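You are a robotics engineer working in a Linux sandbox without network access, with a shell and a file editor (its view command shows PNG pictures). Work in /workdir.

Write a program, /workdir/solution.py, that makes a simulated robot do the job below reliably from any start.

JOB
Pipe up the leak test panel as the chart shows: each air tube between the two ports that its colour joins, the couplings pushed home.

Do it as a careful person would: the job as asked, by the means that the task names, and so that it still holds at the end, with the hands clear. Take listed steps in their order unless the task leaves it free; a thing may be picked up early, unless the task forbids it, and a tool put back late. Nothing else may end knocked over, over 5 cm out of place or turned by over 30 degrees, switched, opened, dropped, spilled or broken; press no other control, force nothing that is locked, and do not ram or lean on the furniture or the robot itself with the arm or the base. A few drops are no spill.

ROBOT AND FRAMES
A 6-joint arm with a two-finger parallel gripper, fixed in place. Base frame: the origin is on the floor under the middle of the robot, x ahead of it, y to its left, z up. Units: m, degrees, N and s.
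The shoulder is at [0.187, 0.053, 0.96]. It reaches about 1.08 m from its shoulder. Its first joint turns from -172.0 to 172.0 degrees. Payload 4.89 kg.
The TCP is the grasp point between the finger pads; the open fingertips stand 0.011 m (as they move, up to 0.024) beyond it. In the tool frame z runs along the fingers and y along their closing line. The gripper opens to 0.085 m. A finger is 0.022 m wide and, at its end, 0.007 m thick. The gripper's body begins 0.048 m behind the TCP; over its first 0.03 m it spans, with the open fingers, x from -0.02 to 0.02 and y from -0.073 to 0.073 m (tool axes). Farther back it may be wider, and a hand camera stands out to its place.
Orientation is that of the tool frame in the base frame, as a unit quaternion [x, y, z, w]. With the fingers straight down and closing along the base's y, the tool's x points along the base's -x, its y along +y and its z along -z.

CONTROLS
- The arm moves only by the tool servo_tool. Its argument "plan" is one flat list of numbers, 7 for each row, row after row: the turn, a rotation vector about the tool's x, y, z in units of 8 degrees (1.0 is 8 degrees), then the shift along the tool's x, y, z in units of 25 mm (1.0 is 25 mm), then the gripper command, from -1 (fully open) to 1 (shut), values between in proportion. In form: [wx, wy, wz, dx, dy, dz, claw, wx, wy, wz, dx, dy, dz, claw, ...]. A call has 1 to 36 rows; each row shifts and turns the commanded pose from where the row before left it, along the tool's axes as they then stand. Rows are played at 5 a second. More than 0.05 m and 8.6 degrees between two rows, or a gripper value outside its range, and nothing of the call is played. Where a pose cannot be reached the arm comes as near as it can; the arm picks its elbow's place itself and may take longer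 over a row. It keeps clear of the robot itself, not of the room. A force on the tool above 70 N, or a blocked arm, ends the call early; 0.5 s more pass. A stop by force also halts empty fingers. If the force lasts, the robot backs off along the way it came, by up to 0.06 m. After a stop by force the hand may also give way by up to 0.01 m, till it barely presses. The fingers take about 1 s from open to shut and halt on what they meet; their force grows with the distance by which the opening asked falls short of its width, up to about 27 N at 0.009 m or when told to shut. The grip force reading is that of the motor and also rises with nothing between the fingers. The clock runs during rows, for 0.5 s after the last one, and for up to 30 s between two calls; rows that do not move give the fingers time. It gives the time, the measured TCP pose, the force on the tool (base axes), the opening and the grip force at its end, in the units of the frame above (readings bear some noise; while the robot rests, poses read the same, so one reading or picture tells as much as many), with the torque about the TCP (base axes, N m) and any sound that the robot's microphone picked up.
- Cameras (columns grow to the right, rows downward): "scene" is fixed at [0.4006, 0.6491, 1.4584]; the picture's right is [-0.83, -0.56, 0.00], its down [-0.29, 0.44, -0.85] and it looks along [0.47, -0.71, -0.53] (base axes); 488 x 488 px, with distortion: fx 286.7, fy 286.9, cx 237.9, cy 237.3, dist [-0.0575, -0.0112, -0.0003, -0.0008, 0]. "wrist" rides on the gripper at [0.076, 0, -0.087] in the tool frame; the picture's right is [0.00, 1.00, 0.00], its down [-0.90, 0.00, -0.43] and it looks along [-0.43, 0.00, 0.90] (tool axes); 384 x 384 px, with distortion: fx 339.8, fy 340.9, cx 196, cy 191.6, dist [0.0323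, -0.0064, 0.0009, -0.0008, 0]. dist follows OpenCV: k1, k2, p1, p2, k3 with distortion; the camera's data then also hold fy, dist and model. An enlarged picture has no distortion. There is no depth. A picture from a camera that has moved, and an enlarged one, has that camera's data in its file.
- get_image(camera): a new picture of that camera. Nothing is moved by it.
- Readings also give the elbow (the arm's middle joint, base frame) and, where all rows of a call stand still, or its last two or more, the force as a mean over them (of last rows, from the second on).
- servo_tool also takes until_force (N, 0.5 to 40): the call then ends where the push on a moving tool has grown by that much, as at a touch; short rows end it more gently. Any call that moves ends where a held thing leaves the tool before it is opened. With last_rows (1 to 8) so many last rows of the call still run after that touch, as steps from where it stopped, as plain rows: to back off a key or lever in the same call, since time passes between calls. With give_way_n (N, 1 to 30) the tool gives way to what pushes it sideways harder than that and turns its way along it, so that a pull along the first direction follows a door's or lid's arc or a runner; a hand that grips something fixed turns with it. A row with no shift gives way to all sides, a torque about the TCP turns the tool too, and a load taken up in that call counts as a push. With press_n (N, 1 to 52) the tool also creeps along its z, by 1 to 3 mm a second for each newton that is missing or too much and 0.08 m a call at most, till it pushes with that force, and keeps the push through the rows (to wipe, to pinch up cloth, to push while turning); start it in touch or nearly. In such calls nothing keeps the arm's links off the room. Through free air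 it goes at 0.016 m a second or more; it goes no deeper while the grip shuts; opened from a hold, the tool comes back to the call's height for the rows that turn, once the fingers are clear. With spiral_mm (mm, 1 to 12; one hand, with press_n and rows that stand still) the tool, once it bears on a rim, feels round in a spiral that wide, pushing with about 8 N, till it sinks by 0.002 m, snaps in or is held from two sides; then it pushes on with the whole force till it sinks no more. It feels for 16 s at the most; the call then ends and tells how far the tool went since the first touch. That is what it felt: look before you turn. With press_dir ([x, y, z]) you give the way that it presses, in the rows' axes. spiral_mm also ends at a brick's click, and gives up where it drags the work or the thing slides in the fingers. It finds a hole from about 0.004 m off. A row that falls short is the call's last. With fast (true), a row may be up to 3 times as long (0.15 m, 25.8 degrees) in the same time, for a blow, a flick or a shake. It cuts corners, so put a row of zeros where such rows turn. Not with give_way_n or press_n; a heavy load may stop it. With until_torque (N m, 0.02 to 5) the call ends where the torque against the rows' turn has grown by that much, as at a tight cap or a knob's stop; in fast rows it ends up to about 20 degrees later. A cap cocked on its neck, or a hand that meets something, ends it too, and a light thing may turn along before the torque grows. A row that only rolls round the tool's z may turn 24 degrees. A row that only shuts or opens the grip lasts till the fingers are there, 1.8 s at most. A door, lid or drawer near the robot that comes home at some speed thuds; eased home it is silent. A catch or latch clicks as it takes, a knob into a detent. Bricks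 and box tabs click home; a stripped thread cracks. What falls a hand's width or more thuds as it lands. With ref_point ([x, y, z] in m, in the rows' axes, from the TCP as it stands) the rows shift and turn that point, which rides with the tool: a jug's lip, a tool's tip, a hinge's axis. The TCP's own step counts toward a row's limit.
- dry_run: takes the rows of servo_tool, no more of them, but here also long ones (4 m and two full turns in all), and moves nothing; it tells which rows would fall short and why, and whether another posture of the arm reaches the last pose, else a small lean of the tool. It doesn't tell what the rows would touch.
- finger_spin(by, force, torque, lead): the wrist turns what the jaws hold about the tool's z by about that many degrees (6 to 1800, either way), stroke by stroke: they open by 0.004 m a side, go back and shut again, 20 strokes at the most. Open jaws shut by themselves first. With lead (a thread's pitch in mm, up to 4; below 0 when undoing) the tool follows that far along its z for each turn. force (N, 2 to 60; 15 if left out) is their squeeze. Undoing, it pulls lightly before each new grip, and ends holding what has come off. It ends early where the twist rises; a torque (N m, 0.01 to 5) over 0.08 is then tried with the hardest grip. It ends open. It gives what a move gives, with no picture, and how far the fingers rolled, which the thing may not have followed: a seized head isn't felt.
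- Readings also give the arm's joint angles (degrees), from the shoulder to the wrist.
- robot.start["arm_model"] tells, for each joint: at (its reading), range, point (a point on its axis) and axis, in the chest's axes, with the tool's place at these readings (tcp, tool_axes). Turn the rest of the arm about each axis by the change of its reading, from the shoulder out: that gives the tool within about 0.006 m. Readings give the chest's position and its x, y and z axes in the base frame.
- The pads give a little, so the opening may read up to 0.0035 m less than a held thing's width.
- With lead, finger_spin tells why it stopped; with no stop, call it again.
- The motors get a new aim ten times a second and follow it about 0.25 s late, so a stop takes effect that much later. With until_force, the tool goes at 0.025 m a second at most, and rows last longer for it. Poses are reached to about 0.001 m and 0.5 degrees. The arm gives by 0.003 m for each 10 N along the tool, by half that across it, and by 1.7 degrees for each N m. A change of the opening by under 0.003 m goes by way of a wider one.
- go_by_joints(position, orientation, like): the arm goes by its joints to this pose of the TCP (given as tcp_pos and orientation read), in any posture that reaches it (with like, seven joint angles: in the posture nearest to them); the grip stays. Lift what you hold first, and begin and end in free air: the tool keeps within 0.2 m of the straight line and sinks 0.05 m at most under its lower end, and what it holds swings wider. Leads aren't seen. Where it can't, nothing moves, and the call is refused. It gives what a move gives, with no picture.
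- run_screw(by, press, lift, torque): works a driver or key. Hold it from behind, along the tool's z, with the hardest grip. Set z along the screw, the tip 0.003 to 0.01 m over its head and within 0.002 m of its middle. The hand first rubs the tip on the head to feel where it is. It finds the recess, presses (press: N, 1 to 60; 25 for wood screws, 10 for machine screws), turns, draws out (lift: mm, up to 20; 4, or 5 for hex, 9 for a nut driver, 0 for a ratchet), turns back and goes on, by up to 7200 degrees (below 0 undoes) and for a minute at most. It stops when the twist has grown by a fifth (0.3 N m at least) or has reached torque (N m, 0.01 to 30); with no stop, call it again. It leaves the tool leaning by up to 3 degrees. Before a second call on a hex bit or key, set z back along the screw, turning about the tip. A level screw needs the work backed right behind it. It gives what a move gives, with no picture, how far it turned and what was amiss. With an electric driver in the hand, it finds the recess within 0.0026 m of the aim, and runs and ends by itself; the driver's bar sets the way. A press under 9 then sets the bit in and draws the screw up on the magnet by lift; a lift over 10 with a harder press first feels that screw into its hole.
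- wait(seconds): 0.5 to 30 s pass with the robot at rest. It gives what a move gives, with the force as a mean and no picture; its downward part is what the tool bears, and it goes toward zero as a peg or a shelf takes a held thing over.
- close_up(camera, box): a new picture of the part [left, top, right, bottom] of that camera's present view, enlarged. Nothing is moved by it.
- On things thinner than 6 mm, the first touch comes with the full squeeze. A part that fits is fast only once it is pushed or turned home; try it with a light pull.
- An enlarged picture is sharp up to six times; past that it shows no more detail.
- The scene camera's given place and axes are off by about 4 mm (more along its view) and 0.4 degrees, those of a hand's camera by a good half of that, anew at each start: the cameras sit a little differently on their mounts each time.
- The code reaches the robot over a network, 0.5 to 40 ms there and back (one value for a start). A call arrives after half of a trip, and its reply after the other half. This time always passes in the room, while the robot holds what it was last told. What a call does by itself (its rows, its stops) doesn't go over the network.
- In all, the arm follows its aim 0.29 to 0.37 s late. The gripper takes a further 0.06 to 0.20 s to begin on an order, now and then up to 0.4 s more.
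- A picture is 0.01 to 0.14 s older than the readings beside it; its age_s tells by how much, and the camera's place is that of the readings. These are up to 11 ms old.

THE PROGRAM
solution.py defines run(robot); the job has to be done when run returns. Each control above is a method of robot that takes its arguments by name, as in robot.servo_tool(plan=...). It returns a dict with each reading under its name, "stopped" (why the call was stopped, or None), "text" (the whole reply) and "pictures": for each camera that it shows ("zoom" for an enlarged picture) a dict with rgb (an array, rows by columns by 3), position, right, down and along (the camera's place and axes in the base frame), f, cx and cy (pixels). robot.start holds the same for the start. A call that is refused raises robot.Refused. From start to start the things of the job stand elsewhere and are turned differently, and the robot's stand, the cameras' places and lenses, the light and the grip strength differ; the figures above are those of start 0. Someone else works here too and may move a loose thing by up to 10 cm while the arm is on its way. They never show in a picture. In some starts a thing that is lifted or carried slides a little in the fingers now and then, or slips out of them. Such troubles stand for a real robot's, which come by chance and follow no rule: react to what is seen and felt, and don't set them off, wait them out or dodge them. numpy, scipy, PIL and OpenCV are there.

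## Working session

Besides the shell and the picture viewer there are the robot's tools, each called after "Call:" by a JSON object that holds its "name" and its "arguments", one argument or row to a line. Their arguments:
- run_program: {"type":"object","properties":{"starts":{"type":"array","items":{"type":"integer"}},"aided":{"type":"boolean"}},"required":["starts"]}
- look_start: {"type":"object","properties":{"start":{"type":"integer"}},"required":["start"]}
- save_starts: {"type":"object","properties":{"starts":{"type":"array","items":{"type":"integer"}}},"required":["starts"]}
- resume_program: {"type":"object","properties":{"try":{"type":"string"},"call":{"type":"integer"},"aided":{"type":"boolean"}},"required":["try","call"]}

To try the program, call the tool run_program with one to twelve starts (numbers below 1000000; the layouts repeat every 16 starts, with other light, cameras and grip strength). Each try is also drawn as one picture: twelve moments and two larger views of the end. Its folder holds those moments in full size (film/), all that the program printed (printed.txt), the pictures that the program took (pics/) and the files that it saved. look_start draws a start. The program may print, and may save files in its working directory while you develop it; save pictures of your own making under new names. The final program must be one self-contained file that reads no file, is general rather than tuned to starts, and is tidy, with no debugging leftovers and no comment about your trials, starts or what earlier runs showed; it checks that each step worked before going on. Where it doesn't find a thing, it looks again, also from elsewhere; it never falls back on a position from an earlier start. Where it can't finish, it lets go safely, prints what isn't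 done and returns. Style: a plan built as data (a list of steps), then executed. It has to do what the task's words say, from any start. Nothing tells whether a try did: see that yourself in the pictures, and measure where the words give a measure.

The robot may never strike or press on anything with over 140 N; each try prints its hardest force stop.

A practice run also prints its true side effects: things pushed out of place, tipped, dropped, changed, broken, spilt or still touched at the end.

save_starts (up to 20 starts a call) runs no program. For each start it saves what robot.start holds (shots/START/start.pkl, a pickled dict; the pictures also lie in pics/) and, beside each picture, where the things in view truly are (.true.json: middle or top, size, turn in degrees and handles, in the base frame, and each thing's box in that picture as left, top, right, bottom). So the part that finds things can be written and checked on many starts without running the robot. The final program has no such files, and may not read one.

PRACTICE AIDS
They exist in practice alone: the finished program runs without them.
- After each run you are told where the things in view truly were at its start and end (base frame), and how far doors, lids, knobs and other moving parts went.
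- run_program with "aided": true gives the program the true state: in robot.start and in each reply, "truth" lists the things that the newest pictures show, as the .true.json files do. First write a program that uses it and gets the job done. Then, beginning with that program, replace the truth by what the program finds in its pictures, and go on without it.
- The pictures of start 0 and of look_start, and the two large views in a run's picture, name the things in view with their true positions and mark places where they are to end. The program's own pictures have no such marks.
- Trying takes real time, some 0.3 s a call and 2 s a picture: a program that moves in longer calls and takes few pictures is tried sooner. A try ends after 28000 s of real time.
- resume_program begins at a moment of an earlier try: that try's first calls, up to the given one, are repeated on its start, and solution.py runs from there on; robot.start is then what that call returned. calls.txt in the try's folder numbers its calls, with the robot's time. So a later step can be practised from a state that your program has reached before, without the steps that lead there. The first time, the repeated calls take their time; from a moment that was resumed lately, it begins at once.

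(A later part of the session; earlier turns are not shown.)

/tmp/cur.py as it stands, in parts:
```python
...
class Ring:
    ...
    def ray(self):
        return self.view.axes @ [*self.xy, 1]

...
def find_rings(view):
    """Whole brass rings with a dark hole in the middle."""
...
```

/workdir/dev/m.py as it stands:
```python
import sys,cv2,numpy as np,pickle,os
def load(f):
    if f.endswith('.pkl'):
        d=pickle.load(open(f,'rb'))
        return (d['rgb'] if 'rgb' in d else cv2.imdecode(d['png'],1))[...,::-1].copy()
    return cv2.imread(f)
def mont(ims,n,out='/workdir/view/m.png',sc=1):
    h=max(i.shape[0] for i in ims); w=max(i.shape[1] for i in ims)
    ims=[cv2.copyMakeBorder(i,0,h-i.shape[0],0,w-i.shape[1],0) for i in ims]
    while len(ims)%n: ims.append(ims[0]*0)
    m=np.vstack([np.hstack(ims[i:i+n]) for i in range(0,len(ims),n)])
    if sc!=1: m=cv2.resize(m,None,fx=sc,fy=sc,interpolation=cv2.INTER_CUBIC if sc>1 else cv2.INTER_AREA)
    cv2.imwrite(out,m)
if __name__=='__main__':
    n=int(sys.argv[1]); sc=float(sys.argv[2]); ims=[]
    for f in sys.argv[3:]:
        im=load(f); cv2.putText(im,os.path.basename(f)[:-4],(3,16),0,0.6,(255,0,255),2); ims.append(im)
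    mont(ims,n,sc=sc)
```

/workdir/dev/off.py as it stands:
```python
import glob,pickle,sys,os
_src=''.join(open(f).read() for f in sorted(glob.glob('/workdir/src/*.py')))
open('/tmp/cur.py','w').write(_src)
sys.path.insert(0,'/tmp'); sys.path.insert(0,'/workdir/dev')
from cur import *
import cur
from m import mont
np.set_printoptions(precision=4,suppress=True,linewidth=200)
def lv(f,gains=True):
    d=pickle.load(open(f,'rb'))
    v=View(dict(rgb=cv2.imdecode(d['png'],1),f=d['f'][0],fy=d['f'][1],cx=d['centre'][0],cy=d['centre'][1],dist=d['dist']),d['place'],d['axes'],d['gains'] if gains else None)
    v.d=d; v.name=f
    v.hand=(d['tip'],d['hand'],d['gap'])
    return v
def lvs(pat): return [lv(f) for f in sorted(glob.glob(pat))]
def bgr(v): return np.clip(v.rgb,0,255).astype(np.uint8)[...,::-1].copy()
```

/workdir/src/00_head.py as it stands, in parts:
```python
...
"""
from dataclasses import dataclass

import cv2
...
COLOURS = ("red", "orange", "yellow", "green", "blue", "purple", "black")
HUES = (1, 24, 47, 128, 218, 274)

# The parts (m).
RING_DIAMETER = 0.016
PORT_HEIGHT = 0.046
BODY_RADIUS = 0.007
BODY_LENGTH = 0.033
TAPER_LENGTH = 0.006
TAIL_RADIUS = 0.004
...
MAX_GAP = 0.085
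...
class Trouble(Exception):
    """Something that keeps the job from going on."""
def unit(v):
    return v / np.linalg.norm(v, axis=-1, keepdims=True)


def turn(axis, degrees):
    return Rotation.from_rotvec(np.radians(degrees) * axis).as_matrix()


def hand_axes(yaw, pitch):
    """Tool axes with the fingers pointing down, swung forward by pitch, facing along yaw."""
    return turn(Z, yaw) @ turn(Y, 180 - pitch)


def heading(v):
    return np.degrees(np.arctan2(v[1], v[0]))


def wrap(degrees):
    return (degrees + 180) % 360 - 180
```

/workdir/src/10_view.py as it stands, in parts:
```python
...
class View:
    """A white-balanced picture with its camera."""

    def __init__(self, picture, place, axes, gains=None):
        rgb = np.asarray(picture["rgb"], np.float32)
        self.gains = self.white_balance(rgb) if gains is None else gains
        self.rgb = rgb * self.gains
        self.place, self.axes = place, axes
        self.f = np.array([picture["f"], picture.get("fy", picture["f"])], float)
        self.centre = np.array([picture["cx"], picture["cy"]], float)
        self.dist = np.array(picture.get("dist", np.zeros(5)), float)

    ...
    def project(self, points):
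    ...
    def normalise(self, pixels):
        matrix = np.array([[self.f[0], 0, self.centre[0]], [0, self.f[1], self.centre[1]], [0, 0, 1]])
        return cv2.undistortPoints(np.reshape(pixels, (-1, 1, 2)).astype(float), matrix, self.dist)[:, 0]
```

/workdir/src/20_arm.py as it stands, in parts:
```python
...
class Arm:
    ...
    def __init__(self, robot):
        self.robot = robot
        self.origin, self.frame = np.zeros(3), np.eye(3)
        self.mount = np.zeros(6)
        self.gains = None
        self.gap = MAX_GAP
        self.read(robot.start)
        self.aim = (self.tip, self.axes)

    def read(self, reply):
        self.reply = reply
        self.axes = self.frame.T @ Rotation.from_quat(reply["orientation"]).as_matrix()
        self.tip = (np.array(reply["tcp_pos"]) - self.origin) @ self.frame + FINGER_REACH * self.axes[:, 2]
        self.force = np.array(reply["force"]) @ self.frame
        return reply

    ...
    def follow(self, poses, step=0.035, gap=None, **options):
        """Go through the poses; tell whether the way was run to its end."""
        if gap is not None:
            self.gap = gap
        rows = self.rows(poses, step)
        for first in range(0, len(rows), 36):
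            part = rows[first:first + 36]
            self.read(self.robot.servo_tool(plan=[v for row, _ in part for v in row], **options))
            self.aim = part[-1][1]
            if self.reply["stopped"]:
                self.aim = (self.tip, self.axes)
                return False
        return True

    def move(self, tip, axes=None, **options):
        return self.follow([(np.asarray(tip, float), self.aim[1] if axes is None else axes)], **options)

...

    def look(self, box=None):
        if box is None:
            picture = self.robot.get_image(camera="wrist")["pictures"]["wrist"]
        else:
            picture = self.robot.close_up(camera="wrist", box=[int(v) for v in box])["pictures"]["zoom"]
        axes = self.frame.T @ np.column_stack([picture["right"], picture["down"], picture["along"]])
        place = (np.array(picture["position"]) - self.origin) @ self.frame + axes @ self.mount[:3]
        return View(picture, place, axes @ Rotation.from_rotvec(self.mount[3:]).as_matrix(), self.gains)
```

```bash
cd /workdir/dev; cat > t2.py <<'E'
from off import *
vs=lvs('../runs/009_start1/v*.pkl')
for v in vs:
    P=np.array([v.place+r.ray*(-v.place[0]/r.ray[0]) for r in find_rings(v)]); P=P[np.argsort(np.abs(P[:,1]-0.01))]
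    print(v.name[-12:],v.f[0],v.place,v.axes[:,2],(P[:3,1:]*1000).round(2).tolist())
E
python3 t2.py; grep -ho '"age_s": [0-9.]*' ../runs/009_start1/pics/*.json | tr '\n' ' ' | cut -c1-400; head -12 ../runs/009_start1/calls.txt
```

```text
001_same.pkl 339.8 [-0.2428 -0.0007  0.2251] [ 0.8039 -0.0025 -0.5948] [[-20.02, 45.95], [42.16, 45.89], [-60.05, 46.04]]
002_same.pkl 343.0 [-0.2428 -0.0007  0.2251] [ 0.8039 -0.0025 -0.5947] [[-20.04, 46.08], [42.16, 45.96], [-60.08, 46.15]]
003_same.pkl 468.4 [-0.2428 -0.0007  0.2251] [ 0.804  -0.0027 -0.5946] [[-19.9, 45.92], [42.31, 45.84], [-59.93, 46.0]]
004_same.pkl 681.4 [-0.2428 -0.0007  0.225 ] [ 0.8041 -0.0029 -0.5945] [[-19.76, 45.82], [42.47, 45.77], [-59.8, 45.91]]
005_same.pkl 683.8 [-0.2428 -0.0006  0.225 ] [ 0.8041 -0.0029 -0.5945] [[-19.64, 45.83], [-59.66, 45.91], [-121.9, 46.08]]
006_same.pkl 684.0 [-0.2428 -0.0006  0.225 ] [ 0.8041 -0.003  -0.5945] [[42.67, 45.73], [82.67, 45.61], [122.77, 45.52]]
007_same.pkl 1449.9 [-0.2428 -0.0005  0.225 ] [ 0.8042 -0.0031 -0.5943] [[-19.36, 45.98]]
008_same.pkl 339.8 [-0.2428 -0.0005  0.225 ] [ 0.8042 -0.0032 -0.5943] [[-19.63, 45.67], [42.58, 45.62], [-59.69, 45.74]]
v009_cal.pkl 468.4 [-0.1789 -0.1031  0.1892] [ 0.7132  0.4121 -0.5671] [[-19.44, 45.51], [42.96, 45.39], [-59.55, 45.66]]
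v010_cal.pkl 468.4 [-0.1264  0.087   0.2458] [ 0.4998 -0.3491 -0.7927] [[-19.12, 46.17], [42.95, 46.23], [-58.97, 46.21]]
v011_cal.pkl 468.4 [-0.2289  0.0015  0.1497] [ 0.9109 -0.0045 -0.4127] [[-19.33, 46.1], [42.8, 46.0], [-59.29, 46.22]]
v012_cal.pkl 468.4 [-0.125  -0.0856  0.2455] [ 0.502   0.3487 -0.7915] [[-19.41, 43.81], [43.24, 43.61], [-59.63, 43.97]]
v013_cal.pkl 468.4 [-0.1736  0.122   0.1821] [ 0.6933 -0.4816 -0.5361] [[-19.11, 46.37], [42.88, 46.44], [-58.92, 46.37]]
v014_cal.pkl 468.4 [-0.2054  0.0001  0.1882] [ 0.8247 -0.0008 -0.5656] [[-18.84, 47.36], [43.15, 47.35], [-58.68, 47.38]]
v015_cal.pkl 468.4 [-0.2071  0.001   0.1892] [ 0.8237 -0.0032 -0.567 ] [[-20.45, 45.11], [41.92, 45.01], [-60.6, 45.25]]
v016_cal.pkl 468.4 [-0.3775  0.0019  0.1805] [ 0.9436 -0.0032 -0.3313] [[-19.18, 45.59], [42.9, 45.66], [-59.18, 45.71]]
v017_cal.pkl 468.4 [-0.2604  0.003   0.3506] [ 0.6482 -0.0052 -0.7614] [[-19.33, 44.3], [43.0, 44.32], [-59.38, 44.53]]
v018_cal.pkl 468.4 [-0.1386  0.0017  0.2552] [ 0.5524 -0.0015 -0.8337] [[-19.13, 45.73], [43.17, 45.72], [-59.12, 45.9]]
v019_cal.pkl 468.4 [-0.2237  0.001   0.1998] [ 0.8254 -0.0029 -0.5646] [[-18.76, 48.78], [43.03, 48.83], [-58.46, 48.8]]
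v020_cal.pkl 468.4 [-0.2234  0.002   0.2   ] [ 0.8252 -0.0065 -0.5648] [[40.14, 46.07], [-22.03, 46.21], [80.04, 45.91]]
v021_cal.pkl 468.4 [-0.1544  0.0007  0.1741] [ 0.7713 -0.0045 -0.6364] [[-19.43, 46.38], [42.72, 46.43], [-59.38, 46.42]]
"age_s": 0.109 "age_s": 0.105 "age_s": 0.117 "age_s": 0.127 "age_s": 0.123 "age_s": 0.11 "age_s": 0.12 "age_s": 0.106 "age_s": 0.103 "age_s": 0.113 "age_s": 0.133 "age_s": 0.106 "age_s": 0.135 "age_s": 0.121 "age_s": 0.104 "age_s": 0.123 "age_s": 0.104 "age_s": 0.122 "age_s": 0.133 "age_s": 0.12 "age_s": 0.135 "age_s": 0.108 "age_s": 0.123 
1 3.6 s servo_tool
2 3.7 s get_image
3 3.7 s close_up
4 3.7 s close_up
5 3.7 s close_up
6 3.7 s close_up
7 3.8 s close_up
8 3.8 s close_up
9 3.8 s get_image
10 5.4 s servo_tool
11 5.5 s close_up
12 7.9 s servo_tool
```

```bash
cd /workdir; python3 dev/m.py 6 0.66 runs/008_start{1,3,5,9,11,13}/*hover_black.pkl runs/008_start{1,3,5,9,11,13}/*hand_black.pkl runs/008_start{1,2,5}/*hand_red.pkl runs/008_start{3,9,12}/*hand_yellow.pkl
```

```text
(no output)
```

View /workdir/view/m.png

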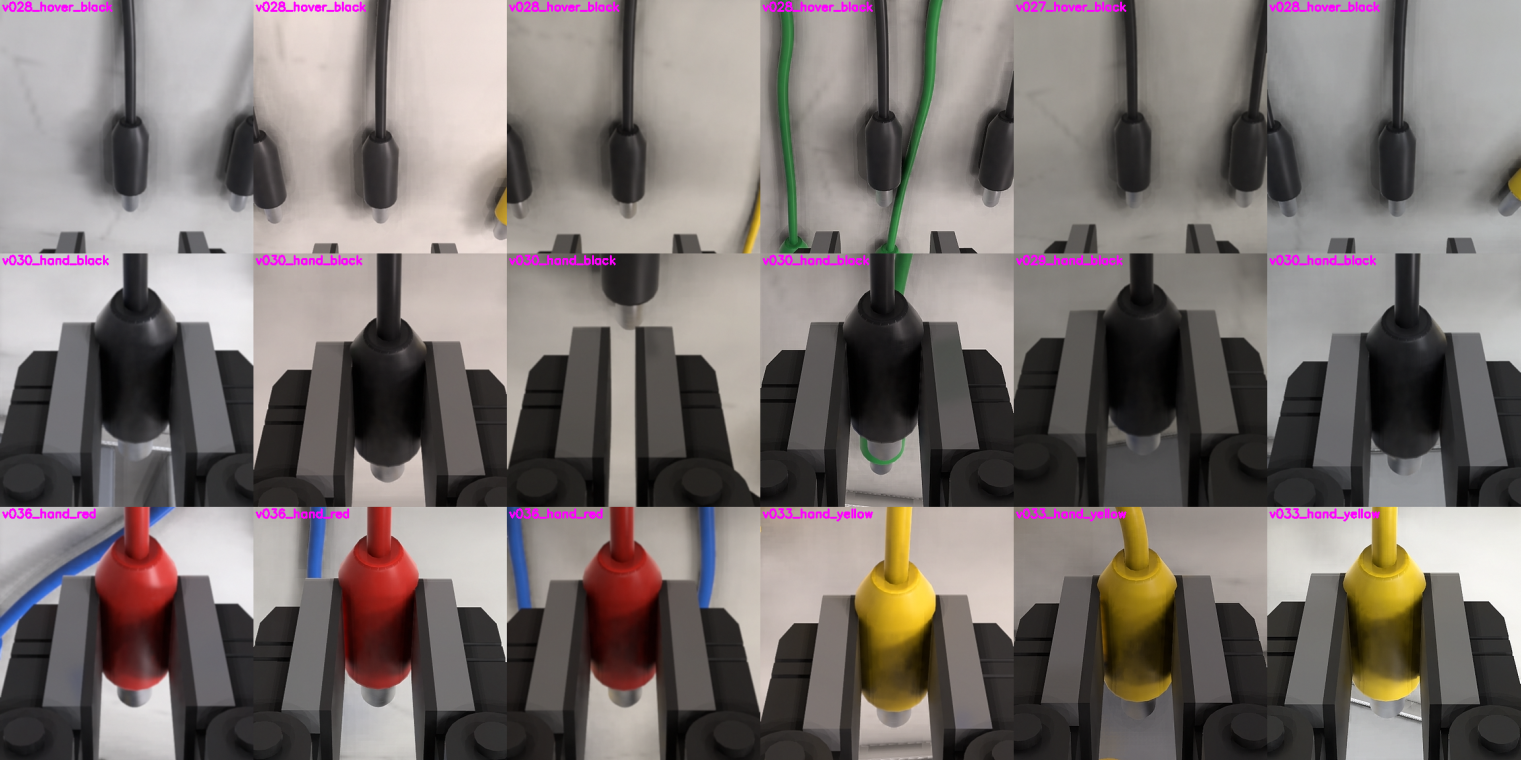

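```bash
cd /workdir; python3 - <<'E'
import re
p='src/10_view.py'; s=open(p).read()
s=s.replace('''    """A white-balanced picture with its camera."""

    def __init__(self, picture, place, axes, gains=None):''','''    """A white-balanced picture with its camera and the hand's pose (tip, axes, gap) at that time."""

    def __init__(self, picture, place, axes, hand, gains=None):''')
s=s.replace("self.place, self.axes = place, axes","self.place, self.axes, self.hand = place, axes, hand")
s=s.replace('picture["cy"]], float)\n','picture["cy"]], float) - 0.5\n')
s=s.rstrip()+'''

    def rays(self, pixels):
        xy = self.normalise(pixels)
        return np.column_stack([xy, np.ones(len(xy))]) @ self.axes.T

    def cover(self, points):
        """Mask of the pixels that the hull of these points covers."""
        mask = np.zeros(self.rgb.shape[:2], np.uint8)
        pixels = np.clip(self.project(points), -20000, 20000).astype(np.int32)
        return cv2.fillConvexPoly(mask, cv2.convexHull(pixels), 1).astype(bool)

    @cached_property
    def colours(self):
        return colour_labels(cv2.GaussianBlur(self.rgb, (0, 0), 0.6))

    @cached_property
    def labels(self):
        """The colours, with the hand and the look-alike parts of the panel marked as hidden."""
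        labels = self.colours.copy()
        rows, columns = np.nonzero(labels != PLAIN)
        if len(rows):
            rays = self.rays(np.column_stack([columns, rows]))
            reach = self.place[0] - rays[:, 0] * self.place[2] / np.minimum(rays[:, 2], -1e-3)
            panel = (reach > -PLATE_LIP - 0.003) & np.isin(labels[rows, columns], (BLUE, BLACK))
            labels[rows[panel], columns[panel]] = HIDDEN
        tip, axes, gap = self.hand
        shorter = 0.0125 * (gap / MAX_GAP) ** 2.5
        for side in (-1, 1):
            for x, y, z in ((0.0125, (-0.0015, 0.009), (0.0015, -0.04)), (0.0125, (0, 0.018), (-0.003, -0.04)),
                            (0.02, (-0.003, 0.04), (-0.036, -0.06))):
                corners = [(a, side * (gap / 2 + b), c - shorter) for a in (-x, x) for b in y for c in z]
                labels[self.cover(tip + corners @ axes.T)] = HIDDEN
        return labels

    def label_at(self, points):
        pixels = np.round(self.project(points)).astype(int)
        inside = np.clip(pixels, 0, np.array(self.labels.shape[::-1]) - 1)
        return np.where((pixels == inside).all(-1), self.labels[inside[..., 1], inside[..., 0]], HIDDEN)

    def likeness(self, colour):
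        """A picture that is bright where this one shows the colour."""
        if colour == BLACK:
            return -20 * np.sqrt(self.rgb.max(2))
        angles = np.radians(HUES[colour] - np.array([0, 120, 240]))
        return self.rgb @ np.cos(angles).astype(np.float32)


def colour_labels(rgb, dark=0.36):
    """For each pixel the index of its tube colour, or PLAIN."""
    hue, saturation, value = np.moveaxis(cv2.cvtColor(rgb, cv2.COLOR_RGB2HSV), -1, 0)
    light = np.percentile(value, 80)
    labels = np.where(value < dark * light, BLACK, PLAIN)
    vivid = (saturation > 0.36) & (saturation * value > 0.14 * light)
    return np.where(vivid, np.argmin(np.abs(wrap(hue[..., None] - HUES)), -1), labels).astype(np.int8)


'''
open(p,'w').write(s)
p='src/00_head.py'; s=open(p).read()
s=s.replace("from dataclasses import dataclass\n","from collections import Counter\nfrom dataclasses import dataclass\nfrom functools import cached_property\n")
s=s.replace("HUES = (1, 24, 47, 128, 218, 274)\n","HUES = (1, 24, 47, 128, 218, 274)\nBLUE, BLACK = COLOURS.index(\"blue\"), COLOURS.index(\"black\")\nPLAIN, HIDDEN = -1, -2\n")
s=s.replace("PORT_HEIGHT = 0.046\n","PORT_HEIGHT = 0.046\nPLATE_LIP = 0.012\n")
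open(p,'w').write(s)
p='src/20_arm.py'; s=open(p).read()
s=s.replace('''    def look(self, box=None):
''','''    def settle(self):
        if not self.at_rest:
            self.read(self.robot.wait(seconds=0.8))
            self.at_rest = True

    def look(self, box=None):
        self.settle()
''')
s=s.replace("        self.gap = MAX_GAP\n","        self.gap = MAX_GAP\n        self.at_rest = True\n")
s=s.replace("        rows = self.rows(poses, step)\n","        self.at_rest = False\n        rows = self.rows(poses, step)\n")
s=s.replace("        return View(picture, place, axes @ Rotation.from_rotvec(self.mount[3:]).as_matrix(), self.gains)","        axes = axes @ Rotation.from_rotvec(self.mount[3:]).as_matrix()\n        return View(picture, place, axes, (self.tip, self.axes, self.reply[\"finger_gap\"]), self.gains)")
open(p,'w').write(s)
p='dev/off.py'; s=open(p).read()
s=s.replace("d['axes'],d['gains']","d['axes'],(d['tip'],d['hand'],d['gap']),d['gains']")
s=s.replace("    v.hand=(d['tip'],d['hand'],d['gap'])\n","    if int(f.split('runs/')[1][:3])>9: v.centre=d['centre']\n")
open(p,'w').write(s)
E
cat > src/40_chart.py <<'E'
# ---------------------------------------------------------------- the chart

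def chart_colours(views, ports):
    """The colour of each port, from the rows of the picture that cut all lines just below the ports.

    The views are enlargements taken from one pose. None if too few rows agree.
    """
    focal = views[0].f[0]
    spans = np.array([[-view.centre / view.f, (view.rgb.shape[1::-1] - view.centre) / view.f] for view in views])
    (left, top), (right, bottom) = spans[:, 0].min(0), spans[:, 1].max(0)
    x, y = np.meshgrid(np.arange(left, right, 1 / focal), np.arange(top, bottom, 1 / focal))
    votes = Counter()
    for slope in (0, -0.04, 0.04, -0.08, 0.08):
        rgb = np.zeros((*x.shape, 3), np.float32)
        for view in views:
            pixels = (np.dstack([x, y + slope * x]) * view.f + view.centre).astype(np.float32)
            inside = ((pixels >= 1) & (pixels <= np.array(view.rgb.shape[1::-1]) - 2)).all(-1)
            rgb[inside] = cv2.remap(view.rgb, pixels, None, cv2.INTER_LINEAR)[inside]
        rgb = cv2.blur(rgb, (1, 3))
        labels = colour_labels(rgb, dark=0.6)
        white = rgb.min(2)
        paper = cv2.morphologyEx(white, cv2.MORPH_CLOSE, np.ones((1, int(0.025 * focal) | 1)))
        ink = (white < 0.6 * paper) & (paper > 0.6 * np.percentile(white, 95))
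        for row in range(len(ink)):
            runs = np.flatnonzero(np.diff(np.concatenate([[0], ink[row], [0]]))).reshape(-1, 2)
            lines = np.array([a + np.argmin(white[row, a:b]) for a, b in runs if b - a > 1], int)[::-1]
            for first in range(len(lines) - len(ports) + 1):
                columns = lines[first:first + len(ports)]
                reading = tuple(int(label) for label in labels[row, columns])
                if sorted(reading) == sorted(2 * list(range(len(COLOURS)))) \\
                        and np.corrcoef(columns, ports)[0, 1] > 0.995:
                    votes[reading] += 1
        if votes and max(votes.values()) >= max(6, 0.7 * sum(votes.values())):
            return votes.most_common(1)[0][0]
    return None


def read_chart(arm, ports):
    """For each colour the y of its two ports, the left one first."""
    for tip, pitch in (((-0.30, 0, 0.33), 58), ((-0.38, 0, 0.36), 58), ((-0.38, 0.1, 0.33), 66),
                       ((-0.38, -0.1, 0.33), 66)):
        arm.move(tip, hand_axes(0, pitch))
        reading = chart_colours([arm.look((0, 80, 200, 280)), arm.look((184, 80, 384, 280))], ports)
        if reading:
            return {colour: [y for y, c in zip(ports, reading) if c == colour] for colour in range(len(COLOURS))}
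    raise Trouble("the chart could not be read")


E
sed -i 's/\\\\$/\\/' src/40_chart.py
cat > src/50_coupling.py <<'E'
# ---------------------------------------------------------------- finding couplings

@dataclass(eq=False)
class Coupling:
    """A coupling by the middle of its coloured body and the way that its spigot points."""
    colour: int
    middle: np.ndarray
    axis: np.ndarray
    score: float = 0.0

    def at(self, offset):
        return self.middle + offset * self.axis

    @property
    def yaw(self):
        return heading(self.axis)

    @property
    def tilt(self):
        return np.degrees(np.arcsin(self.axis[2]))

    @property
    def axes(self):
        return turn(Z, self.yaw) @ turn(Y, -self.tilt)


def body_rims():
    """Points on the three rims whose hull is a coupling's coloured body."""
    angles = np.linspace(0, 2 * np.pi, 48, endpoint=False)
    half = BODY_LENGTH / 2
    rims = ((-half, TAIL_RADIUS), (TAPER_LENGTH - half, BODY_RADIUS), (half, BODY_RADIUS))
    return np.array([(s, r * np.cos(a), r * np.sin(a)) for s, r in rims for a in angles])


BODY_RIMS = body_rims()

# Probes for a coupling: places along and across its axis (mm), whether they show its colour, weight.
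PROBES = (
    ([(s, t) for s in (-9, -3, 3, 9) for t in (-4.5, 0, 4.5)], True, 3.0),
    ([(14, -5), (14, 0), (14, 5)], True, 1.0),
    ([(-14, 0), (-19, 0), (-23, 0)], True, 1.0),
    ([(s, t) for s in (-8, 2, 12) for t in (-10, 10)], False, 1.0),
    ([(-18, -7), (-18, 7), (-22, -6), (-22, 6)], False, 0.7),
    ([(20, -4), (20, 0), (20, 4), (24, 0), (29, 0), (33, 0)], False, 1.3),
)


def shape_scores(views, colour, middles, axes):
    """How well couplings at these poses would match the colour's outline in the views (0 to 1)."""
    spots = np.concatenate([spots for spots, _, _ in PROBES]) / 1000
    wanted = np.concatenate([[shows] * len(spots) for spots, shows, _ in PROBES])
    weights = np.concatenate([[weight / len(spots)] * len(spots) for spots, _, weight in PROBES])
    good, total = np.zeros(len(middles)), np.zeros(len(middles))
    for view in views:
        across = np.cross(axes, unit(middles - view.place))
        sine = np.maximum(np.linalg.norm(across, axis=1, keepdims=True), 0.3)
        along = spots[:, 0] + (spots[:, 0] > BODY_LENGTH / 2) * BODY_RADIUS * np.sqrt(np.abs(1 / sine ** 2 - 1))
        labels = view.label_at(middles[:, None] + along[..., None] * axes[:, None]
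                               + spots[:, 1:] * (across / sine)[:, None])
        seen = labels != HIDDEN
        match = np.where(wanted & (labels >= 0) & (labels != colour), 0.6, (labels == colour) == wanted)
        good += (match * seen) @ weights
        total += seen @ weights
    return (good + 1.0) / (total + 2.0)


def outline_edges(view, likeness, coupling, span):
    """Points of the body on its outline, their normals in the picture and the edge found next to each."""
    axes = coupling.axes
    pixels = view.project(coupling.middle + BODY_RIMS @ axes.T)
    hull = cv2.convexHull(pixels.astype(np.float32), returnPoints=False)[:, 0]
    hull = np.append(hull, hull[0])
    arc = np.concatenate([[0], np.cumsum(np.linalg.norm(np.diff(pixels[hull], axis=0), axis=1))])
    stops = np.linspace(0, arc[-1], 72, endpoint=False)
    points = np.column_stack([np.interp(stops, arc, column) for column in BODY_RIMS[hull].T])
    pixels = view.project(coupling.middle + points @ axes.T)
    normals = unit((np.roll(pixels, -1, 0) - np.roll(pixels, 1, 0))[:, ::-1] * (1, -1))
    normals *= np.sign(((pixels - pixels.mean(0)) * normals).sum(1, keepdims=True))
    scale = view.f[0] / ((coupling.middle - view.place) @ view.axes[:, 2])
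    offsets = np.arange(-1, 1.001, 1 / 16) * max(span * scale, 1.6)
    slope = 0
    for shift in (-0.8, 0.8):
        line = pixels[:, None] + (offsets + shift)[:, None] * normals[:, None]
        slope = slope - np.sign(shift) * map_coordinates(likeness, (line[..., 1], line[..., 0]), order=1,
                                                          mode="nearest")
    peak = np.argmax(slope * (1 - 0.3 * (offsets / offsets[-1]) ** 2), axis=1)
    strength = slope[np.arange(len(peak)), peak]
    crest = np.maximum(slope - 0.7 * strength[:, None], 0) * (np.abs(offsets - offsets[peak, None]) < 2) + 1e-9
    edges = pixels + (crest @ offsets / crest.sum(1))[:, None] * normals
    across = unit(np.cross(coupling.axis, coupling.middle - view.place)) @ axes
    on_tube = (points[:, 0] < 0) & (np.abs(points @ across) < 0.003)
    usable = (strength > 6) & (peak > 0) & (peak < len(offsets) - 1) & ~on_tube
    return points, normals / scale, edges, usable


def fit_coupling(views, guess, slack=(0.004, 15), spans=(0.003, 0.002, 0.0012), held=False):
    """Fit the body's outline to the edges in the views; the score is the share of it that agrees."""
    pictures = [cv2.GaussianBlur(view.likeness(guess.colour), (0, 0), 0.8) for view in views]
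    limits = np.repeat(slack, (3, 2))
    change, base = np.zeros(5), guess.axes

    def posed(v):
        v = v * limits
        return Coupling(guess.colour, guess.middle + v[:3], unit(base @ [1, *np.radians(v[3:])]))

    def misses(v):
        coupling = posed(v)
        axes = coupling.axes
        return np.concatenate([((view.project(coupling.middle + points @ axes.T) - edges) * normals).sum(1)
                               for view, points, normals, edges in matches])

    for span in spans:
        coupling, matches, tried = posed(change), [], 0
        for view, picture in zip(views, pictures):
            points, normals, edges, usable = outline_edges(view, picture, coupling, span)
            labels = view.label_at(coupling.middle + points @ coupling.axes.T)
            free = np.isin(labels, (PLAIN, BLACK, guess.colour)) | held
            tried += free.sum()
            matches.append((view, points[usable & free], normals[usable & free], edges[usable & free]))
        change = least_squares(lambda v: np.concatenate([np.arcsinh(misses(v) / 0.0003) / 2, v]), change,
                               max_nfev=12).x
    result = posed(change)
    result.score = np.sum(np.abs(misses(change)) < 0.0008) / max(tried, 36)
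    return result


def views_of(views, point):
    return [view for view in views if view.label_at(point) != HIDDEN]


def thick_spots(view, colour):
    """Rays to the places where the colour is too wide for a tube."""
    mask = cv2.morphologyEx((view.labels == colour).astype(np.uint8), cv2.MORPH_CLOSE, np.ones((3, 3)))
    crossed = cv2.morphologyEx(mask, cv2.MORPH_CLOSE, np.ones((9, 9))) & (view.labels >= 0)
    width = cv2.distanceTransform(mask | crossed, cv2.DIST_L2, 5)
    rows, columns = np.nonzero((width >= cv2.dilate(width, np.ones((5, 5))) - 0.6) & (width > 3))
    if not len(rows):
        return np.zeros((0, 3))
    rays = view.rays(np.column_stack([columns, rows]))
    radii = width[rows, columns] / view.f[0] * (BODY_RADIUS - view.place[2]) / rays[:, 2]
    return rays[(radii > 0.0047) & (radii < 0.018)]


def find_couplings(views, colour):
    """All couplings of a colour that at least two views show, the surest first."""
    heights = np.array([0.007, 0.011, 0.016, 0.022, 0.029, 0.037, 0.046, 0.056])[:, None, None]
    spots = []
    for view in views:
        rays = thick_spots(view, colour)
        spots.append((view.place + rays * (heights - view.place[2]) / rays[:, 2:]).reshape(-1, 3))
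    grid = np.array([0.002, 0.002, 0.001])
    spots = np.unique(np.round(np.concatenate(spots) / grid), axis=0) * grid
    labels = np.array([view.label_at(spots) for view in views])
    spots = spots[((labels >= 0).sum(0) >= 2) & ((labels == PLAIN).sum(0) < (labels == colour).sum(0) / 1.9)]
    directions = np.array([turn(Z, yaw) @ turn(Y, tilt) @ X for yaw in range(0, 360, 12) for tilt in (0, -25, 25)])
    found = []
    while len(spots):
        near = np.linalg.norm(spots[:, :2] - spots[0, :2], axis=1) < 0.04
        group, spots = spots[near], spots[~near]
        group = group[::1 + len(group) // 200]
        middles, axes = np.repeat(group, len(directions), 0), np.tile(directions, (len(group), 1))
        above = middles[:, 2] > 0.005 + 0.012 * np.abs(axes[:, 2])
        middles, axes = middles[above], axes[above]
        seen_by = [view for view in views if (view.label_at(group) != HIDDEN).any()]
        scores = shape_scores(seen_by, colour, middles, axes)
        while scores.max() > 0.72:
            best = np.argmax(scores)
            found.append(Coupling(colour, middles[best], axes[best], scores[best]))
            scores[np.linalg.norm(middles[:, :2] - middles[best, :2], axis=1) < 0.012] = 0
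    couplings = []
    for guess in sorted(found, key=lambda c: -c.score)[:6]:
        if any(overlap(guess, other) for other in couplings):
            continue
        seen_by = views_of(views, guess.middle)
        fitted = fit_coupling(seen_by, guess)
        shape = shape_scores(seen_by, colour, fitted.middle[None], fitted.axis[None])[0]
        fitted.parts = (guess.score, shape, fitted.score, len(seen_by))  # DEV
        if shape > 0.76 and fitted.score > 0.45 and not any(overlap(fitted, other) for other in couplings):
            fitted.score = shape + 0.3 * fitted.score
            couplings.append(fitted)
    return sorted(couplings, key=lambda c: -c.score)


def overlap(one, other):
    along, side, up = (one.middle - other.middle) @ other.axes
    return abs(along) < 0.025 and abs(side) < 0.009 and abs(up) < 0.02


E
cat > dev/t3.py <<'E'
from off import *
import time
P=np.cumsum([0,-40,-62,-62,-40,-40,-40,-62,-40,-62,-40,-40,-62,-62])/1000+0.326
for r in sys.argv[1:]:
    t=time.time()
    print(r[-10:],''.join('ROYGBPK'[c] for c in chart_colours(lvs(r+'/*chart.pkl')[-2:],P)),round(time.time()-t,1))
    vs=lvs(r+'/*over.pkl')
    T={}
    for v in vs:
        for x in v.d['truth']:
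            if 'coupling' in x['name']: T[x['name'],x['centre'][1]]=((np.array(x['centre'])-v.d['origin'])@v.d['frame'],x['yaw']+90-heading(v.d['frame'][:,0]),x['tilt'])
    E=[];S=[]
    t=time.time()
    for c,n in enumerate(COLOURS):
        cs=find_couplings(vs,c)
        if len(cs)!=2: print('  ',n,[(k.middle,round(k.yaw),np.round(k.parts,2)) for k in cs])
        for k in cs:
            S.append(k.parts)
            for (nm,_),(p,yaw,tilt) in T.items():
                d=(k.at(0.006)-p)@k.axes*1000
                if n in nm and np.linalg.norm(d)<12:
                    E.append([*d,wrap(2*(k.yaw-yaw))/2,k.tilt])
            if abs(k.yaw)>60 or abs(k.tilt)>5 or abs(k.middle[2]-0.007)>0.0025: print('  odd',n,k.middle,k.yaw,k.tilt,np.round(k.parts,2))
    print('  ',len(E),np.mean(E,0).round(1),np.std(E,0).round(1),'min',np.min(S,0).round(2),round(time.time()-t,1))
E
cd dev; python3 t3.py ../runs/008_start*
```

```text
008_start0 BKKBRGYRGYOPPO 0.1
  odd red [-0.1501  0.322   0.0074] -19.39757756090597 -6.6220757862740705 [0.95 0.96 0.81 3.  ]
  odd red [-0.1346  0.3652  0.0077] -18.604064015802788 -7.272532031296054 [0.95 0.94 0.79 3.  ]
  odd orange [-0.0704 -0.2767  0.0079] -0.18247362649421556 -9.10501616763217 [0.95 0.94 0.9  2.  ]
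  odd orange [-0.0698 -0.3228  0.007 ] 0.598795750138064 -6.605232730472453 [0.96 0.96 0.84 3.  ]
  odd yellow [-0.0782  0.0871  0.0078] 26.837778241390804 -9.063045377964842 [0.95 0.94 0.92 2.  ]
  odd yellow [-0.1031  0.1276  0.0078] 31.208393465757062 -7.065571100106927 [0.96 0.96 0.84 3.  ]
  odd green [-0.1522 -0.1368  0.0074] 6.4019866990788366 -7.56699103971868 [0.94 0.96 0.81 3.  ]
  odd green [-0.1572 -0.0916  0.0076] 10.51662750830816 -7.811845819550745 [0.96 0.95 0.79 3.  ]
  odd blue [-0.0706  0.2089  0.0076] 21.092041511722893 -9.02992169091431 [0.94 0.94 0.85 2.  ]
  odd blue [-0.087   0.2515  0.0065] 19.307208072736834 -8.478655480013293 [0.96 0.95 0.77 3.  ]
  odd purple [-0.0651 -0.0727  0.0076] -3.946110055986107 -10.477564204741443 [0.93 0.94 0.84 2.  ]
  odd purple [-0.0707 -0.1188  0.0083] -2.5619493273865572 -7.6170295509038315 [0.96 0.95 0.83 3.  ]
  odd black [-0.0493 -0.0341  0.0072] -0.18370029104721208 -5.7741086284780865 [0.92 0.93 0.92 2.  ]
  odd black [-0.051   0.0124  0.006 ] -0.713866245285889 -5.154715594394346 [0.94 0.94 0.89 2.  ]
   13 [-0.7  1.1  0.4 -0.5 -7.7] [0.5 0.3 0.4 1.1 1.4] min [0.92 0.93 0.77 2.  ] 1.9
008_start1 BKKBRGYRGYOPPO 0.1
  odd red [-0.1523  0.3081  0.0069] 20.345001506463554 -8.143145154877727 [0.86 0.91 0.78 3.  ]
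  odd orange [-0.0698 -0.3391  0.0011] 27.672777969722222 -4.076083118488422 [0.94 0.93 0.74 2.  ]
  odd orange [-0.0489 -0.3802  0.0035] 28.18993308839204 -3.0254097830071958 [0.93 0.94 0.69 2.  ]
   yellow [(array([-0.0747,  0.1321,  0.0088]), -4, array([0.95, 0.94, 0.89, 2.  ])), (array([-0.0764,  0.0863,  0.0087]), -1, array([0.94, 0.94, 0.89, 2.  ])), (array([-0.0031, -0.3287,  0.0475]), -59, array([0.85, 0.82, 0.82, 3.  ]))]
  odd yellow [-0.0747  0.1321  0.0088] -3.6138235832307744 -11.606970792050452 [0.95 0.94 0.89 2.  ]
  odd yellow [-0.0764  0.0863  0.0087] -1.1588380006726327 -9.659632479334228 [0.94 0.94 0.89 2.  ]
  odd yellow [-0.0031 -0.3287  0.0475] -58.87003979219118 -23.23144124535801 [0.85 0.82 0.82 3.  ]
  odd green [-0.1797 -0.0731  0.007 ] 28.26040738359163 -5.850505023373403 [0.89 0.94 0.78 4.  ]
  odd green [-0.1572 -0.1134  0.0067] 26.97505652578547 -8.480399208930962 [0.88 0.9  0.71 3.  ]
  odd blue [-0.0914  0.1921  0.0103] -26.719865058353147 -13.174782313556372 [0.95 0.94 0.85 2.  ]
  odd blue [-0.0647  0.231   0.0075] -31.455170608240085 -9.64665484137501 [0.95 0.92 0.77 2.  ]
  odd purple [-0.0958 -0.2428  0.0086] 19.994743449385744 -8.843030276686301 [0.93 0.94 0.78 3.  ]
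  odd purple [-0.1103 -0.1994  0.0079] 15.003392222349705 -15.093772662468693 [0.92 0.93 0.77 4.  ]
   black []
   10 [-0.2  1.5  0.7  0.1 -7.7] [2.4 0.4 2.  1.9 3.3] min [0.85 0.82 0.69 2.  ] 1.9
08_start11 BKKBRGYRGYOPPO 0.1
  odd red [-0.1568  0.3165  0.0091] -26.273198312135133 -10.054093617606506 [0.96 0.95 0.78 3.  ]
   orange [(array([-0.0565, -0.2976,  0.0078]), 0, array([0.94, 0.94, 0.9 , 2.  ])), (array([-0.0554, -0.3438,  0.0071]), 2, array([0.95, 0.94, 0.87, 2.  ])), (array([-0.0034, -0.3221,  0.0464]), 4, array([0.79, 0.78, 0.62, 3.  ]))]
  odd orange [-0.0565 -0.2976  0.0078] 0.03879603548654301 -9.870491534272965 [0.94 0.94 0.9  2.  ]
  odd orange [-0.0554 -0.3438  0.0071] 2.124343147262266 -9.590195193587247 [0.95 0.94 0.87 2.  ]
  odd orange [-0.0034 -0.3221  0.0464] 3.7839511218827973 -27.484764174656288 [0.79 0.78 0.62 3.  ]
   yellow [(array([-0.0705,  0.1412,  0.0081]), 14, array([0.95, 0.94, 0.87, 2.  ])), (array([-0.0595,  0.097 ,  0.0083]), 11, array([0.96, 0.93, 0.84, 2.  ])), (array([-0.0064,  0.3262,  0.0512]), 81, array([0.88, 0.8 , 0.85, 3.  ]))]
  odd yellow [-0.0705  0.1412  0.0081] 14.441479755598559 -10.260532843732861 [0.95 0.94 0.87 2.  ]
  odd yellow [-0.0595  0.097   0.0083] 10.604971663051582 -10.377480819356004 [0.96 0.93 0.84 2.  ]
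  odd yellow [-0.0064  0.3262  0.0512] 80.74210906695946 -14.364144563894406 [0.88 0.8  0.85 3.  ]
  odd green [-0.1501 -0.1349  0.0083] 7.088166062087077 -9.531529635037913 [0.9  0.92 0.75 3.  ]
  odd green [-0.1586 -0.0903  0.0085] 11.043486717849783 -9.614724175156216 [0.95 0.91 0.75 3.  ]
  odd blue [-0.0795  0.2589  0.0095] -11.92410534485941 -11.00191696701638 [0.94 0.94 0.84 2.  ]
  odd blue [-0.089   0.2136  0.0093] -8.515108624571617 -14.668006463233157 [0.95 0.91 0.85 2.  ]
  odd purple [-0.0908 -0.1877  0.0092] -11.602254284511616 -11.931899271601155 [0.95 0.94 0.83 2.  ]
  odd purple [-0.0984 -0.2327  0.0068] -9.155831548487742 -12.224394403151445 [0.95 0.93 0.82 2.  ]
  odd black [-0.088  -0.0261  0.0067] -13.894705536307812 -9.01216910817554 [0.87 0.92 0.83 2.  ]
  odd black [-0.0752  0.0174  0.0058] -10.576546035945112 -7.967124856927349 [0.95 0.94 0.71 3.  ]
   12 [-0.8  1.1  0.6  0.2 -9.6] [1.1 0.4 0.9 1.6 2.6] min [0.79 0.78 0.62 2.  ] 1.9
08_start12 BKKBRGYRGYOPPO 0.1
  odd red [-0.1208  0.3194  0.0081] 33.01564629848722 -7.364101998934015 [0.96 0.96 0.82 3.  ]
  odd red [-0.0916  0.2841  0.0069] 34.844891290625725 -9.846797834070783 [0.96 0.94 0.83 2.  ]
  odd orange [-0.09   -0.3463  0.008 ] -13.307545762045356 -6.783334095698839 [0.96 0.96 0.82 3.  ]
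  odd orange [-0.0779 -0.3018  0.0063] -12.98352757168936 -8.227050001291289 [0.94 0.94 0.83 2.  ]
  odd yellow [-0.0894  0.1106  0.0081] 25.96793868593578 -6.3043280452377015 [0.96 0.96 0.88 3.  ]
  odd yellow [-0.0693  0.0698  0.0101] 25.460128610653655 -9.85996434147182 [0.94 0.94 0.88 2.  ]
  odd green [-0.057  -0.1356  0.0098] 18.10506953068462 -12.998811540690962 [0.94 0.94 0.87 2.  ]
  odd green [-0.0724 -0.0929  0.008 ] 17.065171343194255 -9.427163872302863 [0.94 0.93 0.81 2.  ]
  odd blue [-0.1311  0.1657  0.008 ] 11.758295047174617 -5.656798930791108 [0.94 0.93 0.66 4.  ]
  odd blue [-0.1408  0.1835  0.0086] -6.078382703437144 -10.575250384784578 [0.9  0.91 0.68 4.  ]
  odd purple [-0.1812 -0.1046  0.0086] -8.744142216942379 -7.812657782171164 [0.94 0.94 0.8  3.  ]
  odd black [-0.145   0.0184  0.0079] 13.994410940152841 -5.417692282487849 [0.77 0.85 0.85 3.  ]
   10 [-0.8 -0.5  1.8 -1.5 -8.1] [0.7 0.4 0.7 1.9 2.7] min [0.77 0.85 0.66 2.  ] 2.0
08_start13 BKKBRGYRGYOPPO 0.1
  odd red [-0.1573  0.3254  0.0074] -12.76311308719738 -7.506868354463052 [0.96 0.96 0.84 3.  ]
  odd red [-0.1683  0.281   0.008 ] -13.663938748265078 -7.155330398531118 [0.97 0.95 0.78 4.  ]
  odd yellow [-0.0517  0.1371  0.0096] -25.95333464127161 -11.514279829764243 [0.95 0.94 0.9  2.  ]
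  odd yellow [-0.0846  0.1004  0.0084] -25.521071850886557 -10.241229085698617 [0.95 0.93 0.83 2.  ]
  odd green [-0.0914 -0.072   0.0062] 5.181090770217928 -9.317985438309268 [0.91 0.94 0.8  3.  ]
  odd green [-0.0875 -0.1179  0.0087] 5.884992642373681 -7.132678452954892 [0.93 0.94 0.75 3.  ]
  odd blue [-0.067   0.2397  0.007 ] 5.4761341302207605 -8.570234133230949 [0.95 0.94 0.88 2.  ]
  odd blue [-0.062   0.1918  0.0097] 7.369643063072176 -12.401941508947884 [0.92 0.94 0.85 2.  ]
  odd purple [-0.0617 -0.2272  0.0083] -1.939415507738533 -11.44671171857465 [0.93 0.94 0.88 2.  ]
  odd purple [-0.0588 -0.181   0.0082] -4.074681972355118 -10.007954747679651 [0.93 0.94 0.84 2.  ]
  odd black [-0.0909  0.0422  0.0076] -3.8061098966745748 -6.75022929028007 [0.87 0.88 0.84 3.  ]
  odd black [-0.0941 -0.0038  0.0078] -2.4856082423000254 -8.219574977844616 [0.87 0.77 0.9  2.  ]
   10 [-1.2  1.5  1.2  0.2 -8.9] [1.  0.3 0.8 2.  1.9] min [0.87 0.77 0.75 2.  ] 1.9
08_start15 BKKBRGYRGYOPPO 0.1
  odd red [-0.0975  0.3401  0.0085] 13.14734899126327 -6.519819912507098 [0.96 0.96 0.81 3.  ]
  odd red [-0.0861  0.2956  0.0078] 12.596216031282841 -9.381067410063622 [0.95 0.94 0.84 2.  ]
  odd yellow [-0.1402  0.0928  0.008 ] -11.194519449530041 -7.007664084260604 [0.96 0.95 0.85 3.  ]
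  odd yellow [-0.1141  0.1349  0.0082] -11.522968364973943 -5.589604882563542 [0.97 0.95 0.84 4.  ]
  odd green [-0.1406 -0.0733  0.0079] -16.65741081771287 -7.056069798387575 [0.94 0.95 0.77 4.  ]
  odd green [-0.1535 -0.117   0.0075] -17.747454399841182 -7.000371705317331 [0.92 0.92 0.82 3.  ]
  odd blue [-0.1403  0.2332  0.008 ] 17.62258996055041 -5.795497354790553 [0.94 0.96 0.84 3.  ]
  odd blue [-0.1364  0.1934  0.0076] -14.717183478508911 -8.965959946075321 [0.97 0.96 0.81 3.  ]
  odd purple [-0.0593 -0.1072  0.0078] -26.333322646090352 -8.816273021195588 [0.96 0.93 0.88 3.  ]
  odd purple [-0.0812 -0.1478  0.0076] -25.177599508150784 -9.745188232739086 [0.93 0.94 0.83 2.  ]
  odd black [-0.1153 -0.0127  0.0071] -20.31442428798045 -5.515109376493027 [0.89 0.93 0.88 3.  ]
  odd black [-0.0989  0.0302  0.0073] -20.98090154478305 -5.158855576701179 [0.93 0.93 0.87 3.  ]
   10 [-1.8  0.9  0.4 -0.2 -6.8] [0.4 0.4 0.4 0.4 1.4] min [0.89 0.92 0.77 2.  ] 2.4
008_start2 BKKBRGYRGYOPPO 0.1
  odd red [-0.1797  0.2165  0.0088] 1.3809184964573586 -11.365756391163844 [0.96 0.95 0.82 3.  ]
  odd red [-0.1814  0.2628  0.0085] 3.2760735933992393 -10.018432698434044 [0.97 0.95 0.81 3.  ]
  odd orange [-0.0728 -0.3586  0.0081] 26.892982511111683 -10.445939291070255 [0.94 0.94 0.92 2.  ]
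  odd orange [-0.0951 -0.3185  0.0078] 27.361199359816627 -8.262056754223485 [0.96 0.96 0.83 3.  ]
  odd yellow [-0.069  0.09   0.008] 29.383539834372375 -10.474460626638841 [0.96 0.94 0.92 2.  ]
  odd yellow [-0.0874  0.1283  0.0074] 29.53949826942031 -9.717312520424398 [0.95 0.94 0.79 2.  ]
  odd green [-0.0657 -0.0872  0.0092] -17.862916146359602 -13.384471208229645 [0.93 0.93 0.87 2.  ]
  odd green [-0.0803 -0.1306  0.0083] -16.05079028604633 -10.821518312987418 [0.91 0.93 0.81 2.  ]
  odd blue [-0.063   0.1998  0.0079] 1.0010205949678888 -9.938853241750374 [0.95 0.93 0.89 2.  ]
  odd blue [-0.0643  0.2459  0.0092] -0.5754176656682388 -10.529107728058822 [0.94 0.93 0.89 2.  ]
  odd purple [-0.1371 -0.2038  0.0077] -3.2369374469243426 -9.393220674747019 [0.95 0.94 0.83 3.  ]
  odd purple [-0.14   -0.2496  0.0077] -4.24914320696614 -9.707860920826725 [0.97 0.94 0.81 3.  ]
  odd black [-0.1175 -0.0194  0.0072] -20.553993695723555 -7.406937541896855 [0.94 0.95 0.82 3.  ]
   13 [-1.3  1.4  0.7 -0.5 -9.7] [0.6 0.4 0.5 2.  2. ] min [0.91 0.92 0.79 2.  ] 1.9
008_start3 BKKBRGYRGYOPPO 0.1
  odd red [-0.1323  0.3077  0.007 ] -14.008262599718764 -8.182901515759857 [0.96 0.96 0.78 3.  ]
  odd red [-0.1213  0.3523  0.0075] -12.419343105499733 -8.277818307709344 [0.96 0.95 0.76 3.  ]
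  odd orange [-0.1566 -0.2532  0.0067] 0.15250058919114648 -7.112455802365874 [0.95 0.96 0.86 3.  ]
  odd orange [-0.1571 -0.2072  0.0075] 0.2864687893476403 -7.595476312089662 [0.96 0.96 0.8  3.  ]
  odd yellow [-0.1284  0.1341  0.0087] -5.069950030439451 -7.155904968564694 [0.95 0.96 0.86 3.  ]
  odd yellow [-0.1342  0.0981  0.0084] -7.776898143758042 -7.268183929082626 [0.95 0.96 0.84 3.  ]
  odd green [-0.1413 -0.0466  0.0078] -8.432970540299854 -6.441254751658597 [0.93 0.96 0.71 4.  ]
  odd green [-0.149  -0.0921  0.0082] -8.275968152966216 -8.235396063903346 [0.94 0.91 0.68 3.  ]
  odd blue [-0.1274  0.2299  0.0071] 18.824875877779927 -5.581558010549156 [0.94 0.96 0.69 3.  ]
  odd blue [-0.1085  0.188   0.0077] 18.538276831795105 -7.285919011565752 [0.96 0.96 0.62 4.  ]
  odd purple [-0.057  -0.1941  0.0099] 1.2937460327630426 -12.317458884283877 [0.93 0.93 0.85 2.  ]
  odd purple [-0.0593 -0.1486  0.0102] 3.1786922432151883 -11.8075519068518 [0.93 0.93 0.84 2.  ]
   13 [-1.5  1.7  0.7  0.4 -7.2] [0.9 0.4 0.7 0.8 1.9] min [0.81 0.86 0.62 2.  ] 2.2
008_start5 BKKBRGYRGYOPPO 0.1
  odd red [-0.2222  0.1609  0.0088] -0.7090409095651882 -9.91739019141348 [0.97 0.93 0.82 4.  ]
  odd orange [-0.1255 -0.32    0.0076] -26.969660551854627 -9.562594058879192 [0.96 0.95 0.85 3.  ]
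  odd orange [-0.1028 -0.2802  0.0076] -28.16886207476215 -8.533784725774192 [0.97 0.96 0.8  4.  ]
  odd yellow [-0.0667  0.0957  0.0081] 12.679902711964385 -9.37174944801161 [0.96 0.96 0.86 3.  ]
  odd yellow [-0.0774  0.1404  0.0077] 11.29919371909858 -10.564496111668642 [0.95 0.94 0.85 2.  ]
  odd green [-0.127  -0.1408  0.0083] 28.95918557068699 -13.188501644104917 [0.93 0.91 0.76 3.  ]
  odd green [-0.1523 -0.1026  0.0082] 31.08184082873712 -11.852506792727736 [0.92 0.91 0.75 3.  ]
  odd blue [-0.0848  0.2269  0.0087] -1.2406440484904753 -12.455100612481028 [0.94 0.93 0.82 2.  ]
  odd blue [-0.0824  0.1807  0.0066] 1.2734214640321948 -10.815882607520585 [0.95 0.94 0.75 3.  ]
  odd purple [-0.2178 -0.218   0.0072] -29.083765311377416 -6.785330092627554 [0.9  0.96 0.8  3.  ]
  odd purple [-0.1947 -0.1775  0.0079] -31.37809936961478 -6.401624302855758 [0.9  0.9  0.88 3.  ]
   black [(array([-0.1294, -0.0296,  0.0068]), 16, array([0.8 , 0.84, 0.81, 3.  ]))]
  odd black [-0.1294 -0.0296  0.0068] 16.428706354270417 -7.626588168785972 [0.8  0.84 0.81 3.  ]
   9 [-0.8  1.6 -0.5 -1.4 -9.3] [0.9 0.2 0.5 1.4 4.2] min [0.8  0.84 0.75 2.  ] 2.3
008_start9 BKKBRGYRGYOPPO 0.1
  odd red [-0.0744  0.3773  0.0099] -32.135728780121354 -11.993400518404187 [0.94 0.94 0.85 2.  ]
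  odd red [-0.101   0.3403  0.0098] -32.08728132515038 -10.942370550095426 [0.96 0.93 0.82 3.  ]
  odd yellow [-0.0635  0.1782  0.0062] 7.2446061676277935 -7.771077586170953 [0.94 0.94 0.91 2.  ]
  odd yellow [-0.0712  0.2239  0.0077] 7.469413278878762 -6.1782271461764875 [0.96 0.96 0.83 3.  ]
  odd green [-0.0505 -0.0575  0.0071] 5.367806229783617 -10.388289765243215 [0.91 0.94 0.84 2.  ]
  odd green [-0.0561 -0.0116  0.0078] 7.230801296396439 -10.866442745319135 [0.92 0.93 0.82 2.  ]
  odd blue [-0.1449  0.2262  0.0073] -22.700005425533625 -7.927217227830991 [0.96 0.96 0.83 3.  ]
  odd blue [-0.1627  0.1839  0.0064] -23.95058922572904 -6.8554989518319855 [0.97 0.96 0.82 3.  ]
  odd purple [-0.0676 -0.2173  0.0091] -14.234580805053724 -7.523381973088213 [0.96 0.95 0.82 3.  ]
  odd purple [-0.0555 -0.1728  0.0094] -13.347175692784642 -9.622451243606184 [0.94 0.94 0.83 2.  ]
  odd black [-0.1415  0.0145  0.0083] 12.669808825017453 -6.693545199457366 [0.76 0.83 0.84 3.  ]
  odd black [-0.131  -0.03    0.0082] 13.390266277377705 -5.464933016632459 [0.85 0.82 0.69 4.  ]
   14 [-0.4  0.9  1.4  0.6 -7.8] [1.4 0.5 1.1 1.5 2.6] min [0.76 0.82 0.69 2.  ] 2.2
```

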